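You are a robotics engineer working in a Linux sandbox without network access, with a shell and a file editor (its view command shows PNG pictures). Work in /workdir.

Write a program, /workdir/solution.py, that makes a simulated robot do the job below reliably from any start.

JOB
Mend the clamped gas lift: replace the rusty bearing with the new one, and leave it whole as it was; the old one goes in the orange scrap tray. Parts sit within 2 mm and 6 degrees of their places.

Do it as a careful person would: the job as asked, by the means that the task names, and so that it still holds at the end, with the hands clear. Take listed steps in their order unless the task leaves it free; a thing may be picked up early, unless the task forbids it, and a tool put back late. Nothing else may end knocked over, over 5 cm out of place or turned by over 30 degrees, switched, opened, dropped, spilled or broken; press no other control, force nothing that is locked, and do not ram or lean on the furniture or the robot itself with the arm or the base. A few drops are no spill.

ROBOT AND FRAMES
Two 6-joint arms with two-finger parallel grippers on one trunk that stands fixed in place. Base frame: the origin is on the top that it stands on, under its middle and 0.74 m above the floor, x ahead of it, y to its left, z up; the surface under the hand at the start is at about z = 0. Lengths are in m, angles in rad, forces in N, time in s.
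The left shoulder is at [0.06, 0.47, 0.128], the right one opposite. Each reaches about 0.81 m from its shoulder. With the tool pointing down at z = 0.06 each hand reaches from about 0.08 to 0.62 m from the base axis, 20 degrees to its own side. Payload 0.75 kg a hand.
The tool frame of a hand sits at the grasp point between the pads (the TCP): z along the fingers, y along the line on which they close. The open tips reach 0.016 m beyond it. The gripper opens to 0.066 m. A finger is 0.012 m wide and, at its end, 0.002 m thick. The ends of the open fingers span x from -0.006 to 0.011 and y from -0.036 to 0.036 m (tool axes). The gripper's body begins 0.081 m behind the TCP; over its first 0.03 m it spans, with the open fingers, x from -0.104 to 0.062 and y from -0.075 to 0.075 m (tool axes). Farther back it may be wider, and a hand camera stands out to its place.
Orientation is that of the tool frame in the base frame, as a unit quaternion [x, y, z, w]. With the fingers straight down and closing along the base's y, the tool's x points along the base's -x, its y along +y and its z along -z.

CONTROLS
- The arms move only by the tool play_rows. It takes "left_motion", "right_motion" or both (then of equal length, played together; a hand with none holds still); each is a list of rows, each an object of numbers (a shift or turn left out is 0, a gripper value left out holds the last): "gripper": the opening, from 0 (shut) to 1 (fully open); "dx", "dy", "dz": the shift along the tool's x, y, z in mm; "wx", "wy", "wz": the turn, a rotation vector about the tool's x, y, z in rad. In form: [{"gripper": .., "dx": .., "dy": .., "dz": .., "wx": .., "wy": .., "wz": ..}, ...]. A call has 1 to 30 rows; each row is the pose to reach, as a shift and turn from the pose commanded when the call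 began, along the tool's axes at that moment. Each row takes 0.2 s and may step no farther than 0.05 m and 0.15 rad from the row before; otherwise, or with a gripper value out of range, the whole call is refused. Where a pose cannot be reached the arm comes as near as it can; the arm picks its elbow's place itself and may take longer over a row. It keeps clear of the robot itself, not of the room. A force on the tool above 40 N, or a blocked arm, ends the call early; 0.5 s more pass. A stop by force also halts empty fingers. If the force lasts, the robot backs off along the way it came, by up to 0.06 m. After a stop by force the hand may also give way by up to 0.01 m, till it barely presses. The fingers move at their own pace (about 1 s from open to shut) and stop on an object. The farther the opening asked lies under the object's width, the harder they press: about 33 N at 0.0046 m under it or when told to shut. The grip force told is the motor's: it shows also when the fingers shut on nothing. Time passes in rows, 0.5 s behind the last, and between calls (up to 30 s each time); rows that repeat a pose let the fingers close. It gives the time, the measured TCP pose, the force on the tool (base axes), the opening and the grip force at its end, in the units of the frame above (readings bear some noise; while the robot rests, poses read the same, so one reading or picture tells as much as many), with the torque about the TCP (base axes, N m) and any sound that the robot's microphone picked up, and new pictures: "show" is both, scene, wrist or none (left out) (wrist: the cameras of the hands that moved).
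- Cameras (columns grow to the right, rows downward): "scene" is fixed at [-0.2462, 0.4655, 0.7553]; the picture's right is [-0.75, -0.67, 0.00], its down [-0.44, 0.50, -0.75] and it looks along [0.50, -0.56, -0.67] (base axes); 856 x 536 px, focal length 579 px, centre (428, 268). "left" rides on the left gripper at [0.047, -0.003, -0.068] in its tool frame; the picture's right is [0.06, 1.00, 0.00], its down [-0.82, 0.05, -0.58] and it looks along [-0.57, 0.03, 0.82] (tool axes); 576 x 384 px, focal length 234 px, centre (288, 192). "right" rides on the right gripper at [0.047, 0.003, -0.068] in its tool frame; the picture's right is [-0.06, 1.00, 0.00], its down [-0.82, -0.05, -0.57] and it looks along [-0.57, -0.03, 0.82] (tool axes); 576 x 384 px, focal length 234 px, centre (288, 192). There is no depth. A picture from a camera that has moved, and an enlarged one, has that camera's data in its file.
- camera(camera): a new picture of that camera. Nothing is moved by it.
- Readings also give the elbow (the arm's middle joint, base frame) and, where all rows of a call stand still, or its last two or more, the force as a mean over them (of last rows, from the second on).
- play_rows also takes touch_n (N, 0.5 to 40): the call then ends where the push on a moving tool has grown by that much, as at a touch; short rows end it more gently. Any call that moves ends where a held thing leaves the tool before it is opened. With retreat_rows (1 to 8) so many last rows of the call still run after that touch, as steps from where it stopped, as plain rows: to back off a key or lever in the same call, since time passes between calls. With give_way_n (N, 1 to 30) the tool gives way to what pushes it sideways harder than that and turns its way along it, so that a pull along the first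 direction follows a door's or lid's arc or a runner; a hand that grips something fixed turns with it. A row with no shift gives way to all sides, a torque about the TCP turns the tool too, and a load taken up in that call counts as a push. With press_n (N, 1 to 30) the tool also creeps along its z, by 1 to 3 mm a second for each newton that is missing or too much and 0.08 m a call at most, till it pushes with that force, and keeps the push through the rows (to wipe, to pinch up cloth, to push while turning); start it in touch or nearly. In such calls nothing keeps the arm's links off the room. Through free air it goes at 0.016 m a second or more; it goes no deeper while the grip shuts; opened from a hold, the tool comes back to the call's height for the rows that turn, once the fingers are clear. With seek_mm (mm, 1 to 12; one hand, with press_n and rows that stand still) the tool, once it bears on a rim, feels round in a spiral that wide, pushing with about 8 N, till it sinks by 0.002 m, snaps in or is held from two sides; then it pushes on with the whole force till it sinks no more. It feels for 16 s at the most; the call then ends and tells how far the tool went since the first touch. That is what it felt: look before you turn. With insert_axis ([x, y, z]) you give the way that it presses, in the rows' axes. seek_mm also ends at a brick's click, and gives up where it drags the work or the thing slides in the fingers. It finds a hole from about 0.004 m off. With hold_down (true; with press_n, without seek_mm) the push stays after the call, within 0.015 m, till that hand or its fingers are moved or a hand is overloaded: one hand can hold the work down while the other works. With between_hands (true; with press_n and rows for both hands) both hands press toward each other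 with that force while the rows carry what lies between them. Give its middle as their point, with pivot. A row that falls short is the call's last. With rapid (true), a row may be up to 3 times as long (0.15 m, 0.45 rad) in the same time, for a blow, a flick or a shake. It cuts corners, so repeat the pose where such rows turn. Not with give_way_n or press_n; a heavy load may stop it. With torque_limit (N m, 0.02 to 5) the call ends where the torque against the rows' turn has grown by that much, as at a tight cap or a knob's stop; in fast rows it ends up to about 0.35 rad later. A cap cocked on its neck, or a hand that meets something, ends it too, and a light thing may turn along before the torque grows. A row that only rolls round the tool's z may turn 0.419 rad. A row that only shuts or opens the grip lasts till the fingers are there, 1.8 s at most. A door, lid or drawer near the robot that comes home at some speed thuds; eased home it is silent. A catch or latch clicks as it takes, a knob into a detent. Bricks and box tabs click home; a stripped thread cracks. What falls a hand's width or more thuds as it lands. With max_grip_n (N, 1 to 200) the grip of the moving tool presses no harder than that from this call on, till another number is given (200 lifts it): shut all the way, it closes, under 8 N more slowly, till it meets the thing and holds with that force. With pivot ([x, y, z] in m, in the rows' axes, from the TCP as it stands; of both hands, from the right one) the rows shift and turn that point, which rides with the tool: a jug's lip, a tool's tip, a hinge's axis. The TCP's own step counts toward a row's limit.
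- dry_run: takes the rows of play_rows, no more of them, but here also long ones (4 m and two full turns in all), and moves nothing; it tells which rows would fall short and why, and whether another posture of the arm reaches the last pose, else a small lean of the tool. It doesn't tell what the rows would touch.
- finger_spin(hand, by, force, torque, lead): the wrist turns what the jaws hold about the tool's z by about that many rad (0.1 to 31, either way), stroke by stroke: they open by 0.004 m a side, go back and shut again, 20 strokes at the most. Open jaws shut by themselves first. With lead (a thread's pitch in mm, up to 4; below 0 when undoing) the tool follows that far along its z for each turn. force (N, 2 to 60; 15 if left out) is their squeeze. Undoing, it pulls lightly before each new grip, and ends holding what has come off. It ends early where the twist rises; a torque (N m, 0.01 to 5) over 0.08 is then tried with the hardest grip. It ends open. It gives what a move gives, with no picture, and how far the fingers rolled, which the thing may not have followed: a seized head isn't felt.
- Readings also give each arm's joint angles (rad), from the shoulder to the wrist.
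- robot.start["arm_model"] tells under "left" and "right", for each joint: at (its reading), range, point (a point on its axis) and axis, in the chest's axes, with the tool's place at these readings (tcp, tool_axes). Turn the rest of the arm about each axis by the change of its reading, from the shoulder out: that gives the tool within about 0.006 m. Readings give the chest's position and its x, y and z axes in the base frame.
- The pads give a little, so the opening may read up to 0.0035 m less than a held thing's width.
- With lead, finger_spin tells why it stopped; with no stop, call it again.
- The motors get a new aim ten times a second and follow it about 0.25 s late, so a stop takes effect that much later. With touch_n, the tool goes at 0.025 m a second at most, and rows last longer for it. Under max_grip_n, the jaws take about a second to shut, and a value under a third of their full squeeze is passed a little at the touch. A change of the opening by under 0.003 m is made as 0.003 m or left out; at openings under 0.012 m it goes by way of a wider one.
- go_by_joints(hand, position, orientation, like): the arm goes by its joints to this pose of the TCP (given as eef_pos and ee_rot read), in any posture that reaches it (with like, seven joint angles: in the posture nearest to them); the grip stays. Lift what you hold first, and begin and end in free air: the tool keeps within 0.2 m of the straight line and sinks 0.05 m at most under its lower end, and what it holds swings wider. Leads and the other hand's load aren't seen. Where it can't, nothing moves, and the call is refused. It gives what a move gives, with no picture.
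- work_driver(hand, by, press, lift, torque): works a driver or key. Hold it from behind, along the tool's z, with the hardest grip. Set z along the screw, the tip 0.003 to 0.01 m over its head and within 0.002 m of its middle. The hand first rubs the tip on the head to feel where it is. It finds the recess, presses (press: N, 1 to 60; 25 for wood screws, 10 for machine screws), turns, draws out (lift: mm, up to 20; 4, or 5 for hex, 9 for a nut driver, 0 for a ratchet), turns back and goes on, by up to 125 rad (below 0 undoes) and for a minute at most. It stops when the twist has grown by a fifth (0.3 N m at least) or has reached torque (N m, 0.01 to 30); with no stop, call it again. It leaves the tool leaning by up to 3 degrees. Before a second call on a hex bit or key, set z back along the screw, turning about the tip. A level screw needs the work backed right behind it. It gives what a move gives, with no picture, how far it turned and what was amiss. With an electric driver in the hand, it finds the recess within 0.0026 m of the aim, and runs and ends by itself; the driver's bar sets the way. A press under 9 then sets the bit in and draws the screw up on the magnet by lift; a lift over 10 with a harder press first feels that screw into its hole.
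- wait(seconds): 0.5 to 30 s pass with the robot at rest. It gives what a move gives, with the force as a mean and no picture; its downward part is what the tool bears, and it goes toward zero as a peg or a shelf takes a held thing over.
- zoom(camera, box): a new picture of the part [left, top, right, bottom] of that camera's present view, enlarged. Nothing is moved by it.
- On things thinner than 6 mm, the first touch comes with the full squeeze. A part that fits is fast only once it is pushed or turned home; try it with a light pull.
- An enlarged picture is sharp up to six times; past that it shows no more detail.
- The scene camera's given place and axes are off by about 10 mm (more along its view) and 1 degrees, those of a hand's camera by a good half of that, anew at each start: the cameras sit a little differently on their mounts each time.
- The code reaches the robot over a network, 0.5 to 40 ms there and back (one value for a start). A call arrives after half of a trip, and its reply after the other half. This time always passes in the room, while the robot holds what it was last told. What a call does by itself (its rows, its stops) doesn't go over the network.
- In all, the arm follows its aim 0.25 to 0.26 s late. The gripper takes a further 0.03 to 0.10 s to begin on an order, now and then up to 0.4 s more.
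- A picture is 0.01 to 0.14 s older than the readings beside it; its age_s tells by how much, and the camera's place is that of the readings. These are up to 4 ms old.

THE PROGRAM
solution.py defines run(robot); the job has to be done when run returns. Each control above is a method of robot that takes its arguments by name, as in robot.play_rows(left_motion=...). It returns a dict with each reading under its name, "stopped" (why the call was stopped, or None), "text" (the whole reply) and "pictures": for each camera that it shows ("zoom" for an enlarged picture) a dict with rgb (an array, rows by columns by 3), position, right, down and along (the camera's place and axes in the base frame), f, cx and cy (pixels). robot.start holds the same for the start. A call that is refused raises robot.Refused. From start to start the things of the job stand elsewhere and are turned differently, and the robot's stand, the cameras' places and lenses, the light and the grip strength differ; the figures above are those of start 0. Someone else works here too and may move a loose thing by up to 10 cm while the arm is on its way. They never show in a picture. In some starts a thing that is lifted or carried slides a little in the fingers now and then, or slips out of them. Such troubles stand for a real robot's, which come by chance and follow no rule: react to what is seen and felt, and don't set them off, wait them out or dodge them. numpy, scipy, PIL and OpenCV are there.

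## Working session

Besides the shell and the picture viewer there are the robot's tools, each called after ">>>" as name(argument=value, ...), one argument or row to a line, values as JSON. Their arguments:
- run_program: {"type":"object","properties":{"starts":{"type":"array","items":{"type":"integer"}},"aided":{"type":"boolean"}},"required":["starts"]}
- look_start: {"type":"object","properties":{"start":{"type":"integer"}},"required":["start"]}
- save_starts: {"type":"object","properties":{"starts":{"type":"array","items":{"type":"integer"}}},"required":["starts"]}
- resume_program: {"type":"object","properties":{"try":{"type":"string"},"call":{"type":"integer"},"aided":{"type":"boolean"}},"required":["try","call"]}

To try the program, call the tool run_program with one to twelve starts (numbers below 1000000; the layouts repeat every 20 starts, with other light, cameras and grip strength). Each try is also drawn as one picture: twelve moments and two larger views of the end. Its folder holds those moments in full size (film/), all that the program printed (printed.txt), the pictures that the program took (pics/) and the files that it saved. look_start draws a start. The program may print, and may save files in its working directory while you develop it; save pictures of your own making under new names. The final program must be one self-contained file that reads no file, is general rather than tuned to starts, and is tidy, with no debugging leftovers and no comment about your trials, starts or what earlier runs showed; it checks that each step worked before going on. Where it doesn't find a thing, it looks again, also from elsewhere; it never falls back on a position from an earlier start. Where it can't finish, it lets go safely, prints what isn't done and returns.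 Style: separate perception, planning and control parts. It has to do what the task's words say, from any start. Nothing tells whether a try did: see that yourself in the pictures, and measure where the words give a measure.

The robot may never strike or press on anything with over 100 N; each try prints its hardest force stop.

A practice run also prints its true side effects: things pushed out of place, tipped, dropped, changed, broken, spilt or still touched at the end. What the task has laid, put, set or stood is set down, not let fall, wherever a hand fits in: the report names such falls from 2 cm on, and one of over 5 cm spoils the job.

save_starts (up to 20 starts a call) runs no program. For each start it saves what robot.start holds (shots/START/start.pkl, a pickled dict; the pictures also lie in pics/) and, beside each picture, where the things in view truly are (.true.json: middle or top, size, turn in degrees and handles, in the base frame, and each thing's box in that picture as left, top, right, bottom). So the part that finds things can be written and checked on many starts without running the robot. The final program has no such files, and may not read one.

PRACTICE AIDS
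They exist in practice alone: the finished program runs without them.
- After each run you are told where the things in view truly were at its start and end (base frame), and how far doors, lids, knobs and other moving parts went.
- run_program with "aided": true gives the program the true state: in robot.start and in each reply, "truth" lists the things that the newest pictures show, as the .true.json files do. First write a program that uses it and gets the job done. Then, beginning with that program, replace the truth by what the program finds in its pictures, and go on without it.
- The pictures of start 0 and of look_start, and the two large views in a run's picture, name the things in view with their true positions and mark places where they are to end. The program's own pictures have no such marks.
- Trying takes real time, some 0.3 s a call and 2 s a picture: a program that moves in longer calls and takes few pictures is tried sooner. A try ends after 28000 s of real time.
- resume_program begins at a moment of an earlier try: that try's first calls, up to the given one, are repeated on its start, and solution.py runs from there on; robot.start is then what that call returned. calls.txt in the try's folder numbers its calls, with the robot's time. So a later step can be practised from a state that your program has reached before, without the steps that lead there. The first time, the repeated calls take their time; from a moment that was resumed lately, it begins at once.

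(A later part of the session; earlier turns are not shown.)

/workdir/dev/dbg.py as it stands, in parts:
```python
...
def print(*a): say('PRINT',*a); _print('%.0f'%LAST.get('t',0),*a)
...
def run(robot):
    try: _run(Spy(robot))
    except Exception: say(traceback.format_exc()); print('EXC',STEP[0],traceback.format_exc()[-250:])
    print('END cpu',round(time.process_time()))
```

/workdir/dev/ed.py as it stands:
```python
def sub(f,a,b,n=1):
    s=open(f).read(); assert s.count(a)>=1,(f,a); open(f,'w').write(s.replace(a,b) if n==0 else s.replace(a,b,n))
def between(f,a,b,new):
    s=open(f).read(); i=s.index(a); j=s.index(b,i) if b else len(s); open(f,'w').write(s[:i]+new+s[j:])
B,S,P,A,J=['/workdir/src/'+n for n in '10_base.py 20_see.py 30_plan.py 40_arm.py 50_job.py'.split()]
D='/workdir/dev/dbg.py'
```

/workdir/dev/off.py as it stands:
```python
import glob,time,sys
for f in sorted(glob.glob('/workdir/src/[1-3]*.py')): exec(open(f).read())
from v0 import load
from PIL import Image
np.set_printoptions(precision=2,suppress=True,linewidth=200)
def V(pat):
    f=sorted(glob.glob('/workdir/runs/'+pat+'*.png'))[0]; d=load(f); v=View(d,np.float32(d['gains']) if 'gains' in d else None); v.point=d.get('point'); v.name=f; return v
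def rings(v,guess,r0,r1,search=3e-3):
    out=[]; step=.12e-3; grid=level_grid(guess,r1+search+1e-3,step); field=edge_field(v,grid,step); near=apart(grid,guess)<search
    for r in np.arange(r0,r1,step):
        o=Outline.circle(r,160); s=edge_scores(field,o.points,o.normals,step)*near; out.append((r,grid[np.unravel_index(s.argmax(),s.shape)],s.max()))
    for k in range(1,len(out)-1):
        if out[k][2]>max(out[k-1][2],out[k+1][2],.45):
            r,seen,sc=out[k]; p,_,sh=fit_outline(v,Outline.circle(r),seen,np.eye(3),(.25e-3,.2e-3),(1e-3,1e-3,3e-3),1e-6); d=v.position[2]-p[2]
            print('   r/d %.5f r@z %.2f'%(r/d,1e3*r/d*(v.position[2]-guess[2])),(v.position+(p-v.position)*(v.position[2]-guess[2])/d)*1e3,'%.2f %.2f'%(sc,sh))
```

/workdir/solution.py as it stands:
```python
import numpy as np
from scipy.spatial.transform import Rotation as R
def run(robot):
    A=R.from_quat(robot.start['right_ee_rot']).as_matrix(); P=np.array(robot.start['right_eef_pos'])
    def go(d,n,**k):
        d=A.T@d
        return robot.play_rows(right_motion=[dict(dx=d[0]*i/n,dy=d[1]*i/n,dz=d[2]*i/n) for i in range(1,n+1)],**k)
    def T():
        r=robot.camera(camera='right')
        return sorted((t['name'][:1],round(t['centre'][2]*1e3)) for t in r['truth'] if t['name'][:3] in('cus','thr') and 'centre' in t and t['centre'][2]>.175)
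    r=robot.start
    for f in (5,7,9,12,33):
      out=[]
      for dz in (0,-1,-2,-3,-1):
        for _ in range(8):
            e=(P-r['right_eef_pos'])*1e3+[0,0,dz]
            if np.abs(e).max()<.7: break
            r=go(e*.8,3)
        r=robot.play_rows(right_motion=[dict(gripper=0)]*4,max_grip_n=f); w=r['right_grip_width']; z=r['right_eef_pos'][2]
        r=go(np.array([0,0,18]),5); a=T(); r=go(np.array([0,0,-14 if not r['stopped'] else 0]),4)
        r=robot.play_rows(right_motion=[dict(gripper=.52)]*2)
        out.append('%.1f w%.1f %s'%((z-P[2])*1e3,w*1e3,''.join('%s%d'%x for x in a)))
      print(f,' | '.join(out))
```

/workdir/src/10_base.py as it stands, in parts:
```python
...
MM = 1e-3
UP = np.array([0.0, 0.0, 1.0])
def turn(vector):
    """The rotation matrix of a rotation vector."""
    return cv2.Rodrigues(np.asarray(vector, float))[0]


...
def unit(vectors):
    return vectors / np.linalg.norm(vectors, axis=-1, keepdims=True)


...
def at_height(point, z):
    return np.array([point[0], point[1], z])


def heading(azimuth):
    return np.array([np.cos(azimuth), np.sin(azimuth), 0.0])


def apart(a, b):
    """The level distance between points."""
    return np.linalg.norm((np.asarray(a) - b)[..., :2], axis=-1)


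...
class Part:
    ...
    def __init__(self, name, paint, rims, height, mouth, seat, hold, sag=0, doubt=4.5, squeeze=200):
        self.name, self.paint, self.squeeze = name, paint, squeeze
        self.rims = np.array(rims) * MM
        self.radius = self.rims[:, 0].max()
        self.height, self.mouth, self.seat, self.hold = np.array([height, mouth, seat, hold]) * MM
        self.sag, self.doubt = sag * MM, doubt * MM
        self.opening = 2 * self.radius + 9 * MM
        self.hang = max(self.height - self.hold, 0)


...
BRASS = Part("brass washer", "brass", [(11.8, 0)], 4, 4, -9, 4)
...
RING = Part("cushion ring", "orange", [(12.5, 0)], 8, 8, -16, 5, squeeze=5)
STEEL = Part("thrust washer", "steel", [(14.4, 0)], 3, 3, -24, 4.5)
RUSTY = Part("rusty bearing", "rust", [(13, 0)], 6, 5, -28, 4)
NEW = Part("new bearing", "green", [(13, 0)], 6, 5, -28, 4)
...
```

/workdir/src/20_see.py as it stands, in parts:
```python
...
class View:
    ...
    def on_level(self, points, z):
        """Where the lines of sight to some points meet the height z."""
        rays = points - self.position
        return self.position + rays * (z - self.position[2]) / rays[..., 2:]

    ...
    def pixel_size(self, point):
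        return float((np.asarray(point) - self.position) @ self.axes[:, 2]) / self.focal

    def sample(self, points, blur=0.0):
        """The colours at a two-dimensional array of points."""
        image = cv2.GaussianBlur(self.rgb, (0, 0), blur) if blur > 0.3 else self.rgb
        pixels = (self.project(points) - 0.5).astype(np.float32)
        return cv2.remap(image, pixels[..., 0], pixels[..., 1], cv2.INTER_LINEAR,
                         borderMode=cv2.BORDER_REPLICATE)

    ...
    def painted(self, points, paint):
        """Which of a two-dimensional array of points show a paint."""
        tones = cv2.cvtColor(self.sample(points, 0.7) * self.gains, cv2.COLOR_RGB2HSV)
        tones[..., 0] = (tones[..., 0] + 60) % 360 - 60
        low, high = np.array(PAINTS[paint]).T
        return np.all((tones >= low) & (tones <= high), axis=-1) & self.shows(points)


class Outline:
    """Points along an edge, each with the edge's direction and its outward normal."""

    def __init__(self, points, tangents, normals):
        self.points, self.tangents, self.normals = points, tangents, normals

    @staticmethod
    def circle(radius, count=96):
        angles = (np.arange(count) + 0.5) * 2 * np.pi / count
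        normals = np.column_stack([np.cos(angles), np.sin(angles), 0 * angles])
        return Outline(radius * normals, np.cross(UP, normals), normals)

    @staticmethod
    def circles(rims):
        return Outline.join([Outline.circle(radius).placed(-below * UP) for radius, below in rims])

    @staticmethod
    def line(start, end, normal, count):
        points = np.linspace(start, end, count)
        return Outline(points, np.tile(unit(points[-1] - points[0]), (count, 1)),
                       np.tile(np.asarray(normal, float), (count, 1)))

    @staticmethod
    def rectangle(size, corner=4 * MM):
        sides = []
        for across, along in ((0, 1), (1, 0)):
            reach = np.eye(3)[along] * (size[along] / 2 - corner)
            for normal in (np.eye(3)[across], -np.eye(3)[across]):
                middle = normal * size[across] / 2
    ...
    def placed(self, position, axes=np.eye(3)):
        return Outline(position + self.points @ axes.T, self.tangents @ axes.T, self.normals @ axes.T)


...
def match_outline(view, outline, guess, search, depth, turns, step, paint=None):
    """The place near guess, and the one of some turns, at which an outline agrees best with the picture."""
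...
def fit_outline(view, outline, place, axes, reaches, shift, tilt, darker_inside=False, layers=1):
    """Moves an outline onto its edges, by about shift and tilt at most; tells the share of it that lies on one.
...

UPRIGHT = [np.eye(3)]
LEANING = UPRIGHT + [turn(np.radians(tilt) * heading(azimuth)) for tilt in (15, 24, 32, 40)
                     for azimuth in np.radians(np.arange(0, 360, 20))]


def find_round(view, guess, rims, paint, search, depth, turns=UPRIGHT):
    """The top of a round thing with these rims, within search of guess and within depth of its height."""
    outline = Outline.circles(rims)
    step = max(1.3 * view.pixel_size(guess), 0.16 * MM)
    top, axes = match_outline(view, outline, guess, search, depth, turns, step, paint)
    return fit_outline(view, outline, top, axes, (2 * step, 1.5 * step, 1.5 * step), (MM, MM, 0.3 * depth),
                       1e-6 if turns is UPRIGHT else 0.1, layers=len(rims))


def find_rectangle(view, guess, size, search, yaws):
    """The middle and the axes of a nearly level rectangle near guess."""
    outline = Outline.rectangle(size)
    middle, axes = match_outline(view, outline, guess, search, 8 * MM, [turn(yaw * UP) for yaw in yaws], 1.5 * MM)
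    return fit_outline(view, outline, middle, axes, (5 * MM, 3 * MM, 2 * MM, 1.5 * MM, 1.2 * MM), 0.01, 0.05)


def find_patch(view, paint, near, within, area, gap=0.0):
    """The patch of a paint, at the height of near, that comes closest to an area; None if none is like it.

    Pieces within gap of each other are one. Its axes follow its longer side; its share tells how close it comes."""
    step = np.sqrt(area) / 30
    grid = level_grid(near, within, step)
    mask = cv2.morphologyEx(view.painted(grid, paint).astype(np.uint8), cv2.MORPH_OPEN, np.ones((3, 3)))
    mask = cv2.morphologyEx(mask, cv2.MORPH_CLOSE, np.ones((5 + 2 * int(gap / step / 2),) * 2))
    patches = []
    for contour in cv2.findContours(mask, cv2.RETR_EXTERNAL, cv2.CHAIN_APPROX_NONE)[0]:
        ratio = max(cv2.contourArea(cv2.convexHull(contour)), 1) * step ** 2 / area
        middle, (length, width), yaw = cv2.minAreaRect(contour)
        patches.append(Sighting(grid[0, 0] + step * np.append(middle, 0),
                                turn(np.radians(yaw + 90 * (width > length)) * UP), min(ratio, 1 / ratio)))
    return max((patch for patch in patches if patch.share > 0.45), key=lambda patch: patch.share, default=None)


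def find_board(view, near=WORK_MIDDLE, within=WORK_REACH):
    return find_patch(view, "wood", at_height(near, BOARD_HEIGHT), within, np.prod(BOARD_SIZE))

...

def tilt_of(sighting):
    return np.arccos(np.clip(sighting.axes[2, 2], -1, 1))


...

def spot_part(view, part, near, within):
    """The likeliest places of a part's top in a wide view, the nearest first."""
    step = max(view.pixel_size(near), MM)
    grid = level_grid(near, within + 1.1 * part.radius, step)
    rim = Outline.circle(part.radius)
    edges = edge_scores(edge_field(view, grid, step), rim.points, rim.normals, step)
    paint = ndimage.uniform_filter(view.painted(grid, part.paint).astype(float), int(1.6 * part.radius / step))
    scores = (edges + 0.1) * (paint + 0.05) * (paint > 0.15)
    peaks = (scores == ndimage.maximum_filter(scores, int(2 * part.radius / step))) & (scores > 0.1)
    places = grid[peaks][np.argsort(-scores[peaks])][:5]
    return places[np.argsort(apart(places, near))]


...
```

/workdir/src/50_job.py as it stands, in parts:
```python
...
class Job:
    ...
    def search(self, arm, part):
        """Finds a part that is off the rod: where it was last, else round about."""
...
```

View /workdir/m.png

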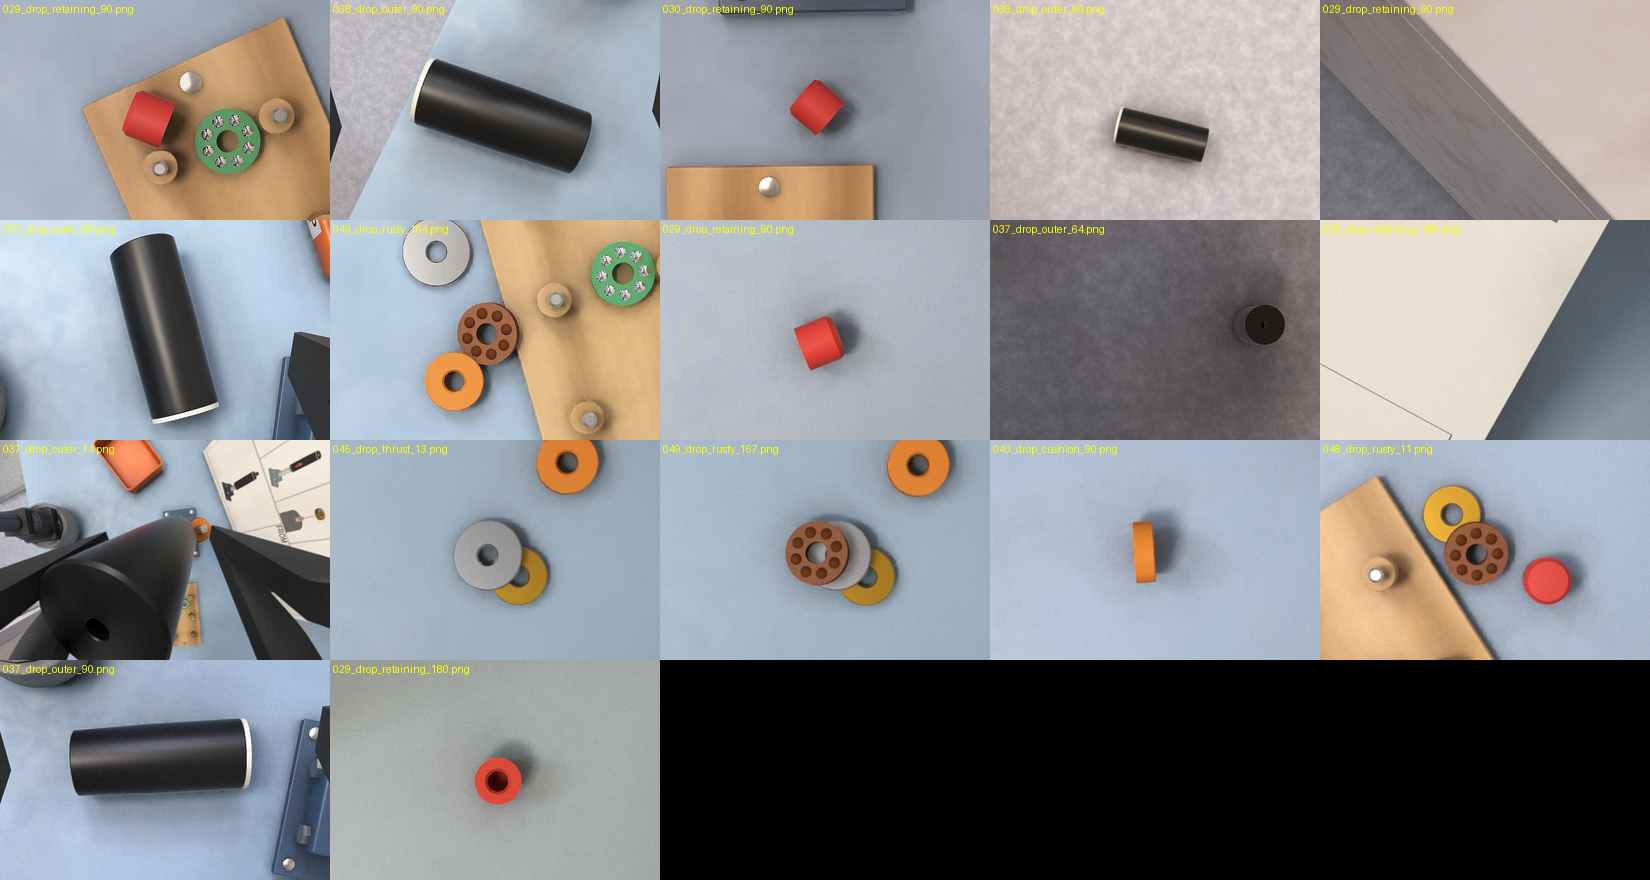

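```bash
cd /workdir; cat > /tmp/e.py <<'E'
import sys; sys.path.insert(0,'/workdir/dev')
from ed import *
sub(S,'''    @staticmethod
    def join(''','''    @staticmethod
    def flank(radius, length):
        """A cylinder along z, as it is seen from the side of its x."""
        angles = np.linspace(-0.9, 0.9, 20)
        arc = np.column_stack([np.cos(angles), np.sin(angles), 0 * angles])
        edges = []
        for sign in (-1, 1):
            side = np.array([0, sign, 0])
            edges.append(Outline.line(radius * side - 0.38 * length * UP, radius * side + 0.38 * length * UP, side,
                                      int(16 * length / radius)))
            edges.append(Outline(radius * arc + sign * length / 2 * UP, np.cross(UP, arc), 0 * arc + sign * UP))
        return Outline.join(edges)

    @staticmethod
    def join(''')
between(S,'UPRIGHT = [np.eye(3)]','def find_rectangle','''UPRIGHT = [np.eye(3)]
LEANING = UPRIGHT + [turn(np.radians(tilt) * heading(azimuth)) for tilt in (15, 24, 32, 40, 50, 60)
                     for azimuth in np.radians(range(0, 360, 20))]
LYING = [turn(np.pi / 2 * heading(azimuth)) for azimuth in np.radians(range(0, 180, 3))]
UPTURNED = [turn([np.pi, 0, 0])]


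def tilt_of(axes):
    return np.arccos(np.clip(axes[2, 2], -1, 1))


def is_lying(axes):
    return abs(axes[2, 2]) < 0.1


def paint_share(view, paint, outlines):
    return view.painted(np.array([outline.points for outline in outlines]), paint).mean()


def rings(sighting, inner, outer):
    return [Outline.circle(radius, 24).placed(sighting.place, sighting.axes) for radius in np.linspace(inner, outer, 5)]


def find_face(view, part, guess, search, depth, turns):
    """A part's upper face: it has the part's paint, and a clear rim or another paint round it. Or None."""
    outline, radius = Outline.circles(part.rims), part.rims[0, 0]
    step = max(1.3 * view.pixel_size(guess), 0.16 * MM)
    top, axes = match_outline(view, outline, guess, search, depth, turns, step, part.paint)
    seen = fit_outline(view, outline, top, axes, (2 * step, 1.5 * step, 1.5 * step), (MM, MM, 0.3 * depth),
                       1e-6 if turns is UPRIGHT else 0.1, layers=len(part.rims))
    inside = paint_share(view, part.paint, rings(seen, 0.5 * radius, 0.92 * radius))
    outside = paint_share(view, part.paint, rings(seen, 1.15 * part.radius, 1.4 * part.radius))
    if inside < 0.35 or seen.share < (0.65 if outside > 0.5 * inside and part is not STEEL else 0.5):
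        return None
    middle, border = (view.sample(np.array([ring.points for ring in rings(seen, a * radius, b * radius)])).mean() + 15
                      for a, b in ((0.25, 0.4), (0.82, 0.92)))
    return seen._replace(axes=UPTURNED[0]) if part.hollow and middle < 0.7 * border else seen


def find_flank(view, part, guess, search, depth, turns):
    """The highest point over the middle of a part that lies on its side. Or None."""
    middle = guess - part.radius * UP
    sides = [(axes[:, 2], unit(np.cross(axes[:, 2], view.position - middle))) for axes in turns]
    turns = [np.column_stack([np.cross(side, axis), side, axis]) for axis, side in sides]
    outline = Outline.flank(part.radius, part.height)
    step = max(1.3 * view.pixel_size(middle), part.height / 80, 0.16 * MM)
    middle, axes = match_outline(view, outline, middle, search, depth, turns, step, part.paint)
    seen = fit_outline(view, outline, middle, axes, (3 * step, 2 * step, 1.5 * step), (MM, MM, 0.3 * depth),
                       (1e-6, 1e-6, 0.1))
    inner = [Outline.flank(k * part.radius, 0.6 * part.height).placed(seen.place, seen.axes) for k in (0.7,)]
    if seen.share < 0.6 or paint_share(view, part.paint, inner) < 0.5:
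        return None
    return seen._replace(place=seen.place + part.radius * UP)


def find_part(view, part, guess, search, depth, turns=UPRIGHT):
    """A part's top within search of guess and within depth of its height, turned in about one of these ways."""
    return (find_flank if is_lying(turns[0]) else find_face)(view, part, guess, search, depth, turns)


''')
between(S,'def tilt_of(sighting)','def spot_part','')
sub(S,'''    inner = [Outline.flank(k * part.radius, 0.6 * part.height).placed(seen.place, seen.axes) for k in (0.7,)]
    if seen.share < 0.6 or paint_share(view, part.paint, inner) < 0.5:''','''    inner = Outline.flank(0.7 * part.radius, 0.6 * part.height).placed(seen.place, seen.axes)
    if seen.share < 0.6 or paint_share(view, part.paint, [inner]) < 0.5:''')
sub(S,'(scores > 0.1)','(scores > 0.045)')
sub(S,'''    places = grid[peaks][np.argsort(-scores[peaks])][:5]
    return places[np.argsort(apart(places, near))]''','''    places = grid[peaks]
    return places[np.argsort(apart(places, near) - 0.3 * scores[peaks])][:6]''')
sub(S,'''"""The likeliest places of a part's top in a wide view, the nearest first."""''','''"""The places in a wide view where a part may be, the likeliest and nearest first."""''')
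sub(B,'''        self.hang = max(self.height - self.hold, 0)
''','''        self.hang = max(self.height - self.hold, 0)
        self.hollow = self.height > self.radius  # the cap and the tube, which have a right way up
''')
E
python3 /tmp/e.py; cd dev; cat > t3.py <<'E'
from off import *
import re,time
PARTS={p.name.split()[0]:p for p in (CAP,BRASS,TUBE,RING,STEEL,RUSTY,NEW)}
def sh(s): return None if s is None else '%s t%.0f az%.0f sh%.2f'%((s.place*1e3).round(),np.degrees(tilt_of(s.axes)),np.degrees(np.arctan2(s.axes[1,2],s.axes[0,2]))%180,s.share)
def one(run):
    out=[]
    fs=sorted(glob.glob(run+'/*drop_*png'))
    P=open(run+'/printed.txt').read()
    for w,z in zip(fs[::2],fs[1::2]):
        name,tilt=z[:-4].split('_')[-2:]; part=PARTS[name]
        m=re.search(name[:5]+r' moved.*to \[(.*?)\]',P); c=np.array(m.group(1).split(),float)*1e-3
        if c[2]<0 or c[2]>.1: continue
        vw,vz=V(w[14:-4]),V(z[14:-4]); t=time.time()
        cands=spot_part(vw,part,at_height(vw.point,part.height),.25)
        k=[i for i,p in enumerate(cands) if apart(vw.on_level(p,c[2]),c)<(.07 if part is TUBE else .025)]
        s='%s %s %s n%d rank%s'%(run[-7:],name[:5],tilt,len(cands),k[:2])
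        if k:
            g=cands[k[0]]
            a=find_part(vz,part,g,5*MM,25*MM,UPRIGHT if part.hollow else LEANING)
            b=find_part(vz,part,vw.on_level(g,2*part.radius),max(6*MM,part.height/2),15*MM,LYING)
            s+=' face %s lying %s %.1fs'%(sh(a),sh(b),time.time()-t)
            if part.hollow or 5<int(tilt)<175 or a is None or b is not None or a.share<.85 or tilt_of(a.axes)>.17 or k[0]>0: out.append(s)
        else: out.append(s)
    return out
from multiprocessing import Pool
for o in Pool(2).map(one,sorted(glob.glob('/workdir/runs/022*'))): print('\n'.join(o))
E
python3 t3.py
```

```text
multiprocessing.pool.RemoteTraceback: 
"""
Traceback (most recent call last):
  File "/workdir/dev/t3.py", line 19, in one
    a=find_part(vz,part,g,5*MM,25*MM,UPRIGHT if part.hollow else LEANING)
  File "<string>", line 271, in find_part
  File "<string>", line 244, in find_face
TypeError: rings() missing 1 required positional argument: 'r1'
"""

The above exception was the direct cause of the following exception:

Traceback (most recent call last):
  File "/workdir/dev/t3.py", line 26, in <module>
    for o in Pool(2).map(one,sorted(glob.glob('/workdir/runs/022*'))): print('\n'.join(o))
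             ~~~~~~~~~~~^^^^^^^^^^^^^^^^^^^^^^^^^^^^^^^^^^^^^^^^^^^^^
TypeError: rings() missing 1 required positional argument: 'r1'
```

```bash
cd /workdir && ls -la . src dev old && cat mk.sh && wc -l src/* && cat src/10*.py
```

```text
.:
total 1608
drwxr-xr-x 10 agent agent    4096 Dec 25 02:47 .
drwxr-xr-x 22 root  root     4096 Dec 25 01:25 ..
drwxr-xr-x  2 agent agent    4096 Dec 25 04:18 __pycache__
drwxr-xr-x  2 agent agent    4096 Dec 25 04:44 dev
-rw-r--r--  1 agent agent 1591297 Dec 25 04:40 m.png
-rwxr-xr-x  1 agent agent     230 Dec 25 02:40 mk.sh
-rw-r--r--  1 agent agent     670 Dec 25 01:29 mont.py
drwxr-xr-x  5 agent agent    4096 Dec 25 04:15 old
drwxr-xr-x  2 agent agent    4096 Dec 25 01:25 pics
drwxr-xr-x 83 agent agent    4096 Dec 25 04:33 runs
drwxr-xr-x 22 agent agent    4096 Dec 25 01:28 shots
-rw-r--r--  1 agent agent    1185 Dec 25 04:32 solution.py
drwxr-xr-x  2 agent agent    4096 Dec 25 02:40 src
drwxr-xr-x  3 agent agent    4096 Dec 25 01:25 start0

dev:
total 244
drwxr-xr-x  2 agent agent  4096 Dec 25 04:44 .
drwxr-xr-x 10 agent agent  4096 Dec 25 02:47 ..
-rw-r--r--  1 agent agent   792 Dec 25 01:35 a1.py
-rw-r--r--  1 agent agent   359 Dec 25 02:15 a10.py
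-rw-r--r--  1 agent agent   392 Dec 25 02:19 a11.py
-rw-r--r--  1 agent agent   781 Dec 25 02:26 a12.py
-rw-r--r--  1 agent agent   668 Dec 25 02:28 a13.py
-rw-r--r--  1 agent agent   990 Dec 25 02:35 a14.py
-rw-r--r--  1 agent agent   603 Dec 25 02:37 a15.py
-rw-r--r--  1 agent agent   712 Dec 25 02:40 a16.py
-rw-r--r--  1 agent agent   674 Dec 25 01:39 a2.py
-rw-r--r--  1 agent agent   498 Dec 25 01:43 a3.py
-rw-r--r--  1 agent agent   880 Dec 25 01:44 a4.py
-rw-r--r--  1 agent agent  3209 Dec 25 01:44 a5.py
-rw-r--r--  1 agent agent  1297 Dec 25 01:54 a6.py
-rw-r--r--  1 agent agent  2129 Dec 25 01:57 a7.py
-rw-r--r--  1 agent agent   808 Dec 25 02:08 a8.py
-rw-r--r--  1 agent agent   859 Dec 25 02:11 a9.py
-rw-r--r--  1 agent agent   498 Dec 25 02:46 b1.py
-rw-r--r--  1 agent agent  1611 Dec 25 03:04 b2.py
-rw-r--r--  1 agent agent   546 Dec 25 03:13 b3.py
-rw-r--r--  1 agent agent   904 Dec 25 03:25 b4.py
-rw-r--r--  1 agent agent  1744 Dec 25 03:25 b5.py
-rw-r--r--  1 agent agent  1451 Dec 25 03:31 c1.py
-rw-r--r--  1 agent agent  1152 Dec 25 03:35 c2.py
-rw-r--r--  1 agent agent  1155 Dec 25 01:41 chain.py
-rw-r--r--  1 agent agent  3126 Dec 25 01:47 ctl0.py
-rw-r--r--  1 agent agent  4521 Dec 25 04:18 dbg.py
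-rw-r--r--  1 agent agent  1334 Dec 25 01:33 e1.py
-rw-r--r--  1 agent agent   889 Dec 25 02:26 e10.py
-rw-r--r--  1 agent agent   471 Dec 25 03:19 e11.py
-rw-r--r--  1 agent agent  1496 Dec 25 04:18 e12.py
-rw-r--r--  1 agent agent  1504 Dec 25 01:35 e2.py
-rw-r--r--  1 agent agent  1415 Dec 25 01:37 e3.py
-rw-r--r--  1 agent agent  1564 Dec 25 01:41 e4.py
-rw-r--r--  1 agent agent  1003 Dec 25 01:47 e5.py
-rw-r--r--  1 agent agent   675 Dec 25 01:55 e6.py
-rw-r--r--  1 agent agent  1323 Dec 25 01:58 e7.py
-rw-r--r--  1 agent agent  4317 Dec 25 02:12 e8.py
-rw-r--r--  1 agent agent  3790 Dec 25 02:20 e9.py
-rw-r--r--  1 agent agent   387 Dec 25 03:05 ed.py
-rw-r--r--  1 agent agent  2814 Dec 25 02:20 exp.py
-rw-r--r--  1 agent agent  2303 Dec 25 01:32 kin.py
-rw-r--r--  1 agent agent   680 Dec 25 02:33 lay.py
-rwxr-xr-x  1 agent agent   196 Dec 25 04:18 lg.sh
-rw-r--r--  1 agent agent  2611 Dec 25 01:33 lib0.py
-rw-r--r--  1 agent agent  1131 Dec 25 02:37 off.py
-rw-r--r--  1 agent agent 18437 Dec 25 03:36 p1.py
-rw-r--r--  1 agent agent  3492 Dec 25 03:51 p2.py
-rw-r--r--  1 agent agent   987 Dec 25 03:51 p3.py
-rw-r--r--  1 agent agent   763 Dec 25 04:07 seat.py
-rw-r--r--  1 agent agent   647 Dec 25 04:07 t1.py
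-rw-r--r--  1 agent agent   549 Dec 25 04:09 t2.py
-rw-r--r--  1 agent agent  1521 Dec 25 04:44 t3.py
-rw-r--r--  1 agent agent   862 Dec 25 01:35 v0.py

old:
total 20
drwxr-xr-x  5 agent agent 4096 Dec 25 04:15 .
drwxr-xr-x 10 agent agent 4096 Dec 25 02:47 ..
drwxr-xr-x  2 agent agent 4096 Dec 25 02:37 src_v1
drwxr-xr-x  2 agent agent 4096 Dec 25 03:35 src_v2
drwxr-xr-x  2 agent agent 4096 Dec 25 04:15 src_v3

src:
total 80
drwxr-xr-x  2 agent agent  4096 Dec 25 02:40 .
drwxr-xr-x 10 agent agent  4096 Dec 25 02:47 ..
-rw-r--r--  1 agent agent  4184 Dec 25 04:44 10_base.py
-rw-r--r--  1 agent agent 19533 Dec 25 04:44 20_see.py
-rw-r--r--  1 agent agent 11122 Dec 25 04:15 30_plan.py
-rw-r--r--  1 agent agent 10439 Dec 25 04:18 40_arm.py
-rw-r--r--  1 agent agent 19729 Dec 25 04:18 50_job.py
#!/bin/bash
cd /workdir
if [ "$1" = final ]; then cat src/[1-5]*.py > solution.py; else cat src/[1-5]*.py dev/dbg.py ${1:+dev/$1.py} > solution.py; fi
python3 -m py_compile solution.py; python3 -m pyflakes solution.py 2>/dev/null
  113 src/10_base.py
  370 src/20_see.py
  209 src/30_plan.py
  198 src/40_arm.py
  412 src/50_job.py
 1302 total
"""Mends a clamped gas lift: takes it apart, swaps the rusty bearing for the new one and builds it up again.

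The file has five parts: the things of the job, perception, planning, control, and the job's steps.
Both hands work leaning forward, so that their cameras look straight down past the pads.
"""
from collections import namedtuple
from itertools import islice

import cv2
import numpy as np
from scipy import ndimage
from scipy.spatial.transform import Rotation

MM = 1e-3
UP = np.array([0.0, 0.0, 1.0])


def turn(vector):
    """The rotation matrix of a rotation vector."""
    return cv2.Rodrigues(np.asarray(vector, float))[0]


def turn_of(matrix):
    """The rotation vector of a rotation matrix."""
    return Rotation.from_matrix(matrix).as_rotvec()


def unit(vectors):
    return vectors / np.linalg.norm(vectors, axis=-1, keepdims=True)


def wrap(angle):
    return (angle + np.pi) % (2 * np.pi) - np.pi


def at_height(point, z):
    return np.array([point[0], point[1], z])


def heading(azimuth):
    return np.array([np.cos(azimuth), np.sin(azimuth), 0.0])


def apart(a, b):
    """The level distance between points."""
    return np.linalg.norm((np.asarray(a) - b)[..., :2], axis=-1)


class Mishap(Exception):
    """A step went wrong, and may be tried again."""


class Failure(Exception):
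    """The job can't go on."""


# ---------------------------------------------------------------------------------------------------------
# The things of the job
# ---------------------------------------------------------------------------------------------------------

class Part:
    """A round part of the lift; its measures are given in mm.

    rims: its outer edges as seen from above, each as radius and depth under its top.
    height, mouth: how far its top lies over its foot, and over where the rod enters it.
    seat: how far its top lies over the rod's tip in the whole lift.
    hold: how far under its top the pads take it.
    sag: how far its weight pulls a hand down.
    doubt: how far off its height may seem in a picture.
    squeeze: the hardest grip that leaves it round, in N."""

    def __init__(self, name, paint, rims, height, mouth, seat, hold, sag=0, doubt=4.5, squeeze=200):
        self.name, self.paint, self.squeeze = name, paint, squeeze
        self.rims = np.array(rims) * MM
        self.radius = self.rims[:, 0].max()
        self.height, self.mouth, self.seat, self.hold = np.array([height, mouth, seat, hold]) * MM
        self.sag, self.doubt = sag * MM, doubt * MM
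        self.opening = 2 * self.radius + 9 * MM
        self.hang = max(self.height - self.hold, 0)
        self.hollow = self.height > self.radius  # the cap and the tube, which have a right way up


CAP = Part("retaining cap", "red", [(8, 0), (9.5, 1.5)], 16, 16, 8, 11, doubt=2)
BRASS = Part("brass washer", "brass", [(11.8, 0)], 4, 4, -9, 4)
TUBE = Part("outer tube", "black", [(23.5, 0.8)], 121, 3, -13, 48, sag=3, doubt=2)
RING = Part("cushion ring", "orange", [(12.5, 0)], 8, 8, -16, 5, squeeze=5)
STEEL = Part("thrust washer", "steel", [(14.4, 0)], 3, 3, -24, 4.5)
RUSTY = Part("rusty bearing", "rust", [(13, 0)], 6, 5, -28, 4)
NEW = Part("new bearing", "green", [(13, 0)], 6, 5, -28, 4)

ROD_HEIGHT = 0.207
PLATE_SIZE, PLATE_HEIGHT = (0.12, 0.08), 8 * MM
BOARD_SIZE, BOARD_HEIGHT = (0.17, 0.09), 6 * MM
PEGS = np.array([(x, y, 0) for x in (-0.05, 0, 0.05) for y in (-0.025, 0.025)])
TRAY_SIZE, TRAY_HEIGHT, TRAY_FLOOR = (0.13, 0.10), 28 * MM, 4 * MM
LEAFLET_HEIGHT = 0.27
TRUNK = (0, 0, 0.055, 1)  # x, y, radius and top

TABLE_COLOUR = np.array([0.59, 0.65, 0.72])
PAINTS = {  # the ranges of hue, saturation and value, in a light that gives the table its colour
    "red": ((-15, 10), (0.5, 1), (0.2, 9)),
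    "orange": ((11, 33), (0.62, 1), (0.25, 9)),
    "rust": ((10, 28), (0.4, 0.8), (0.1, 0.85)),
    "brass": ((33, 56), (0.58, 1), (0.1, 9)),
    "wood": ((24, 50), (0.28, 0.66), (0.25, 9)),
    "green": ((85, 170), (0.18, 1), (0.15, 9)),
    "steel": ((-60, 300), (0, 0.3), (0.1, 9)),
    "black": ((-60, 300), (0, 1), (0, 0.33)),
    "paper": ((-30, 90), (0, 0.25), (0.55, 9)),
    "table": ((185, 235), (0.07, 0.45), (0.42, 9)),
}
```

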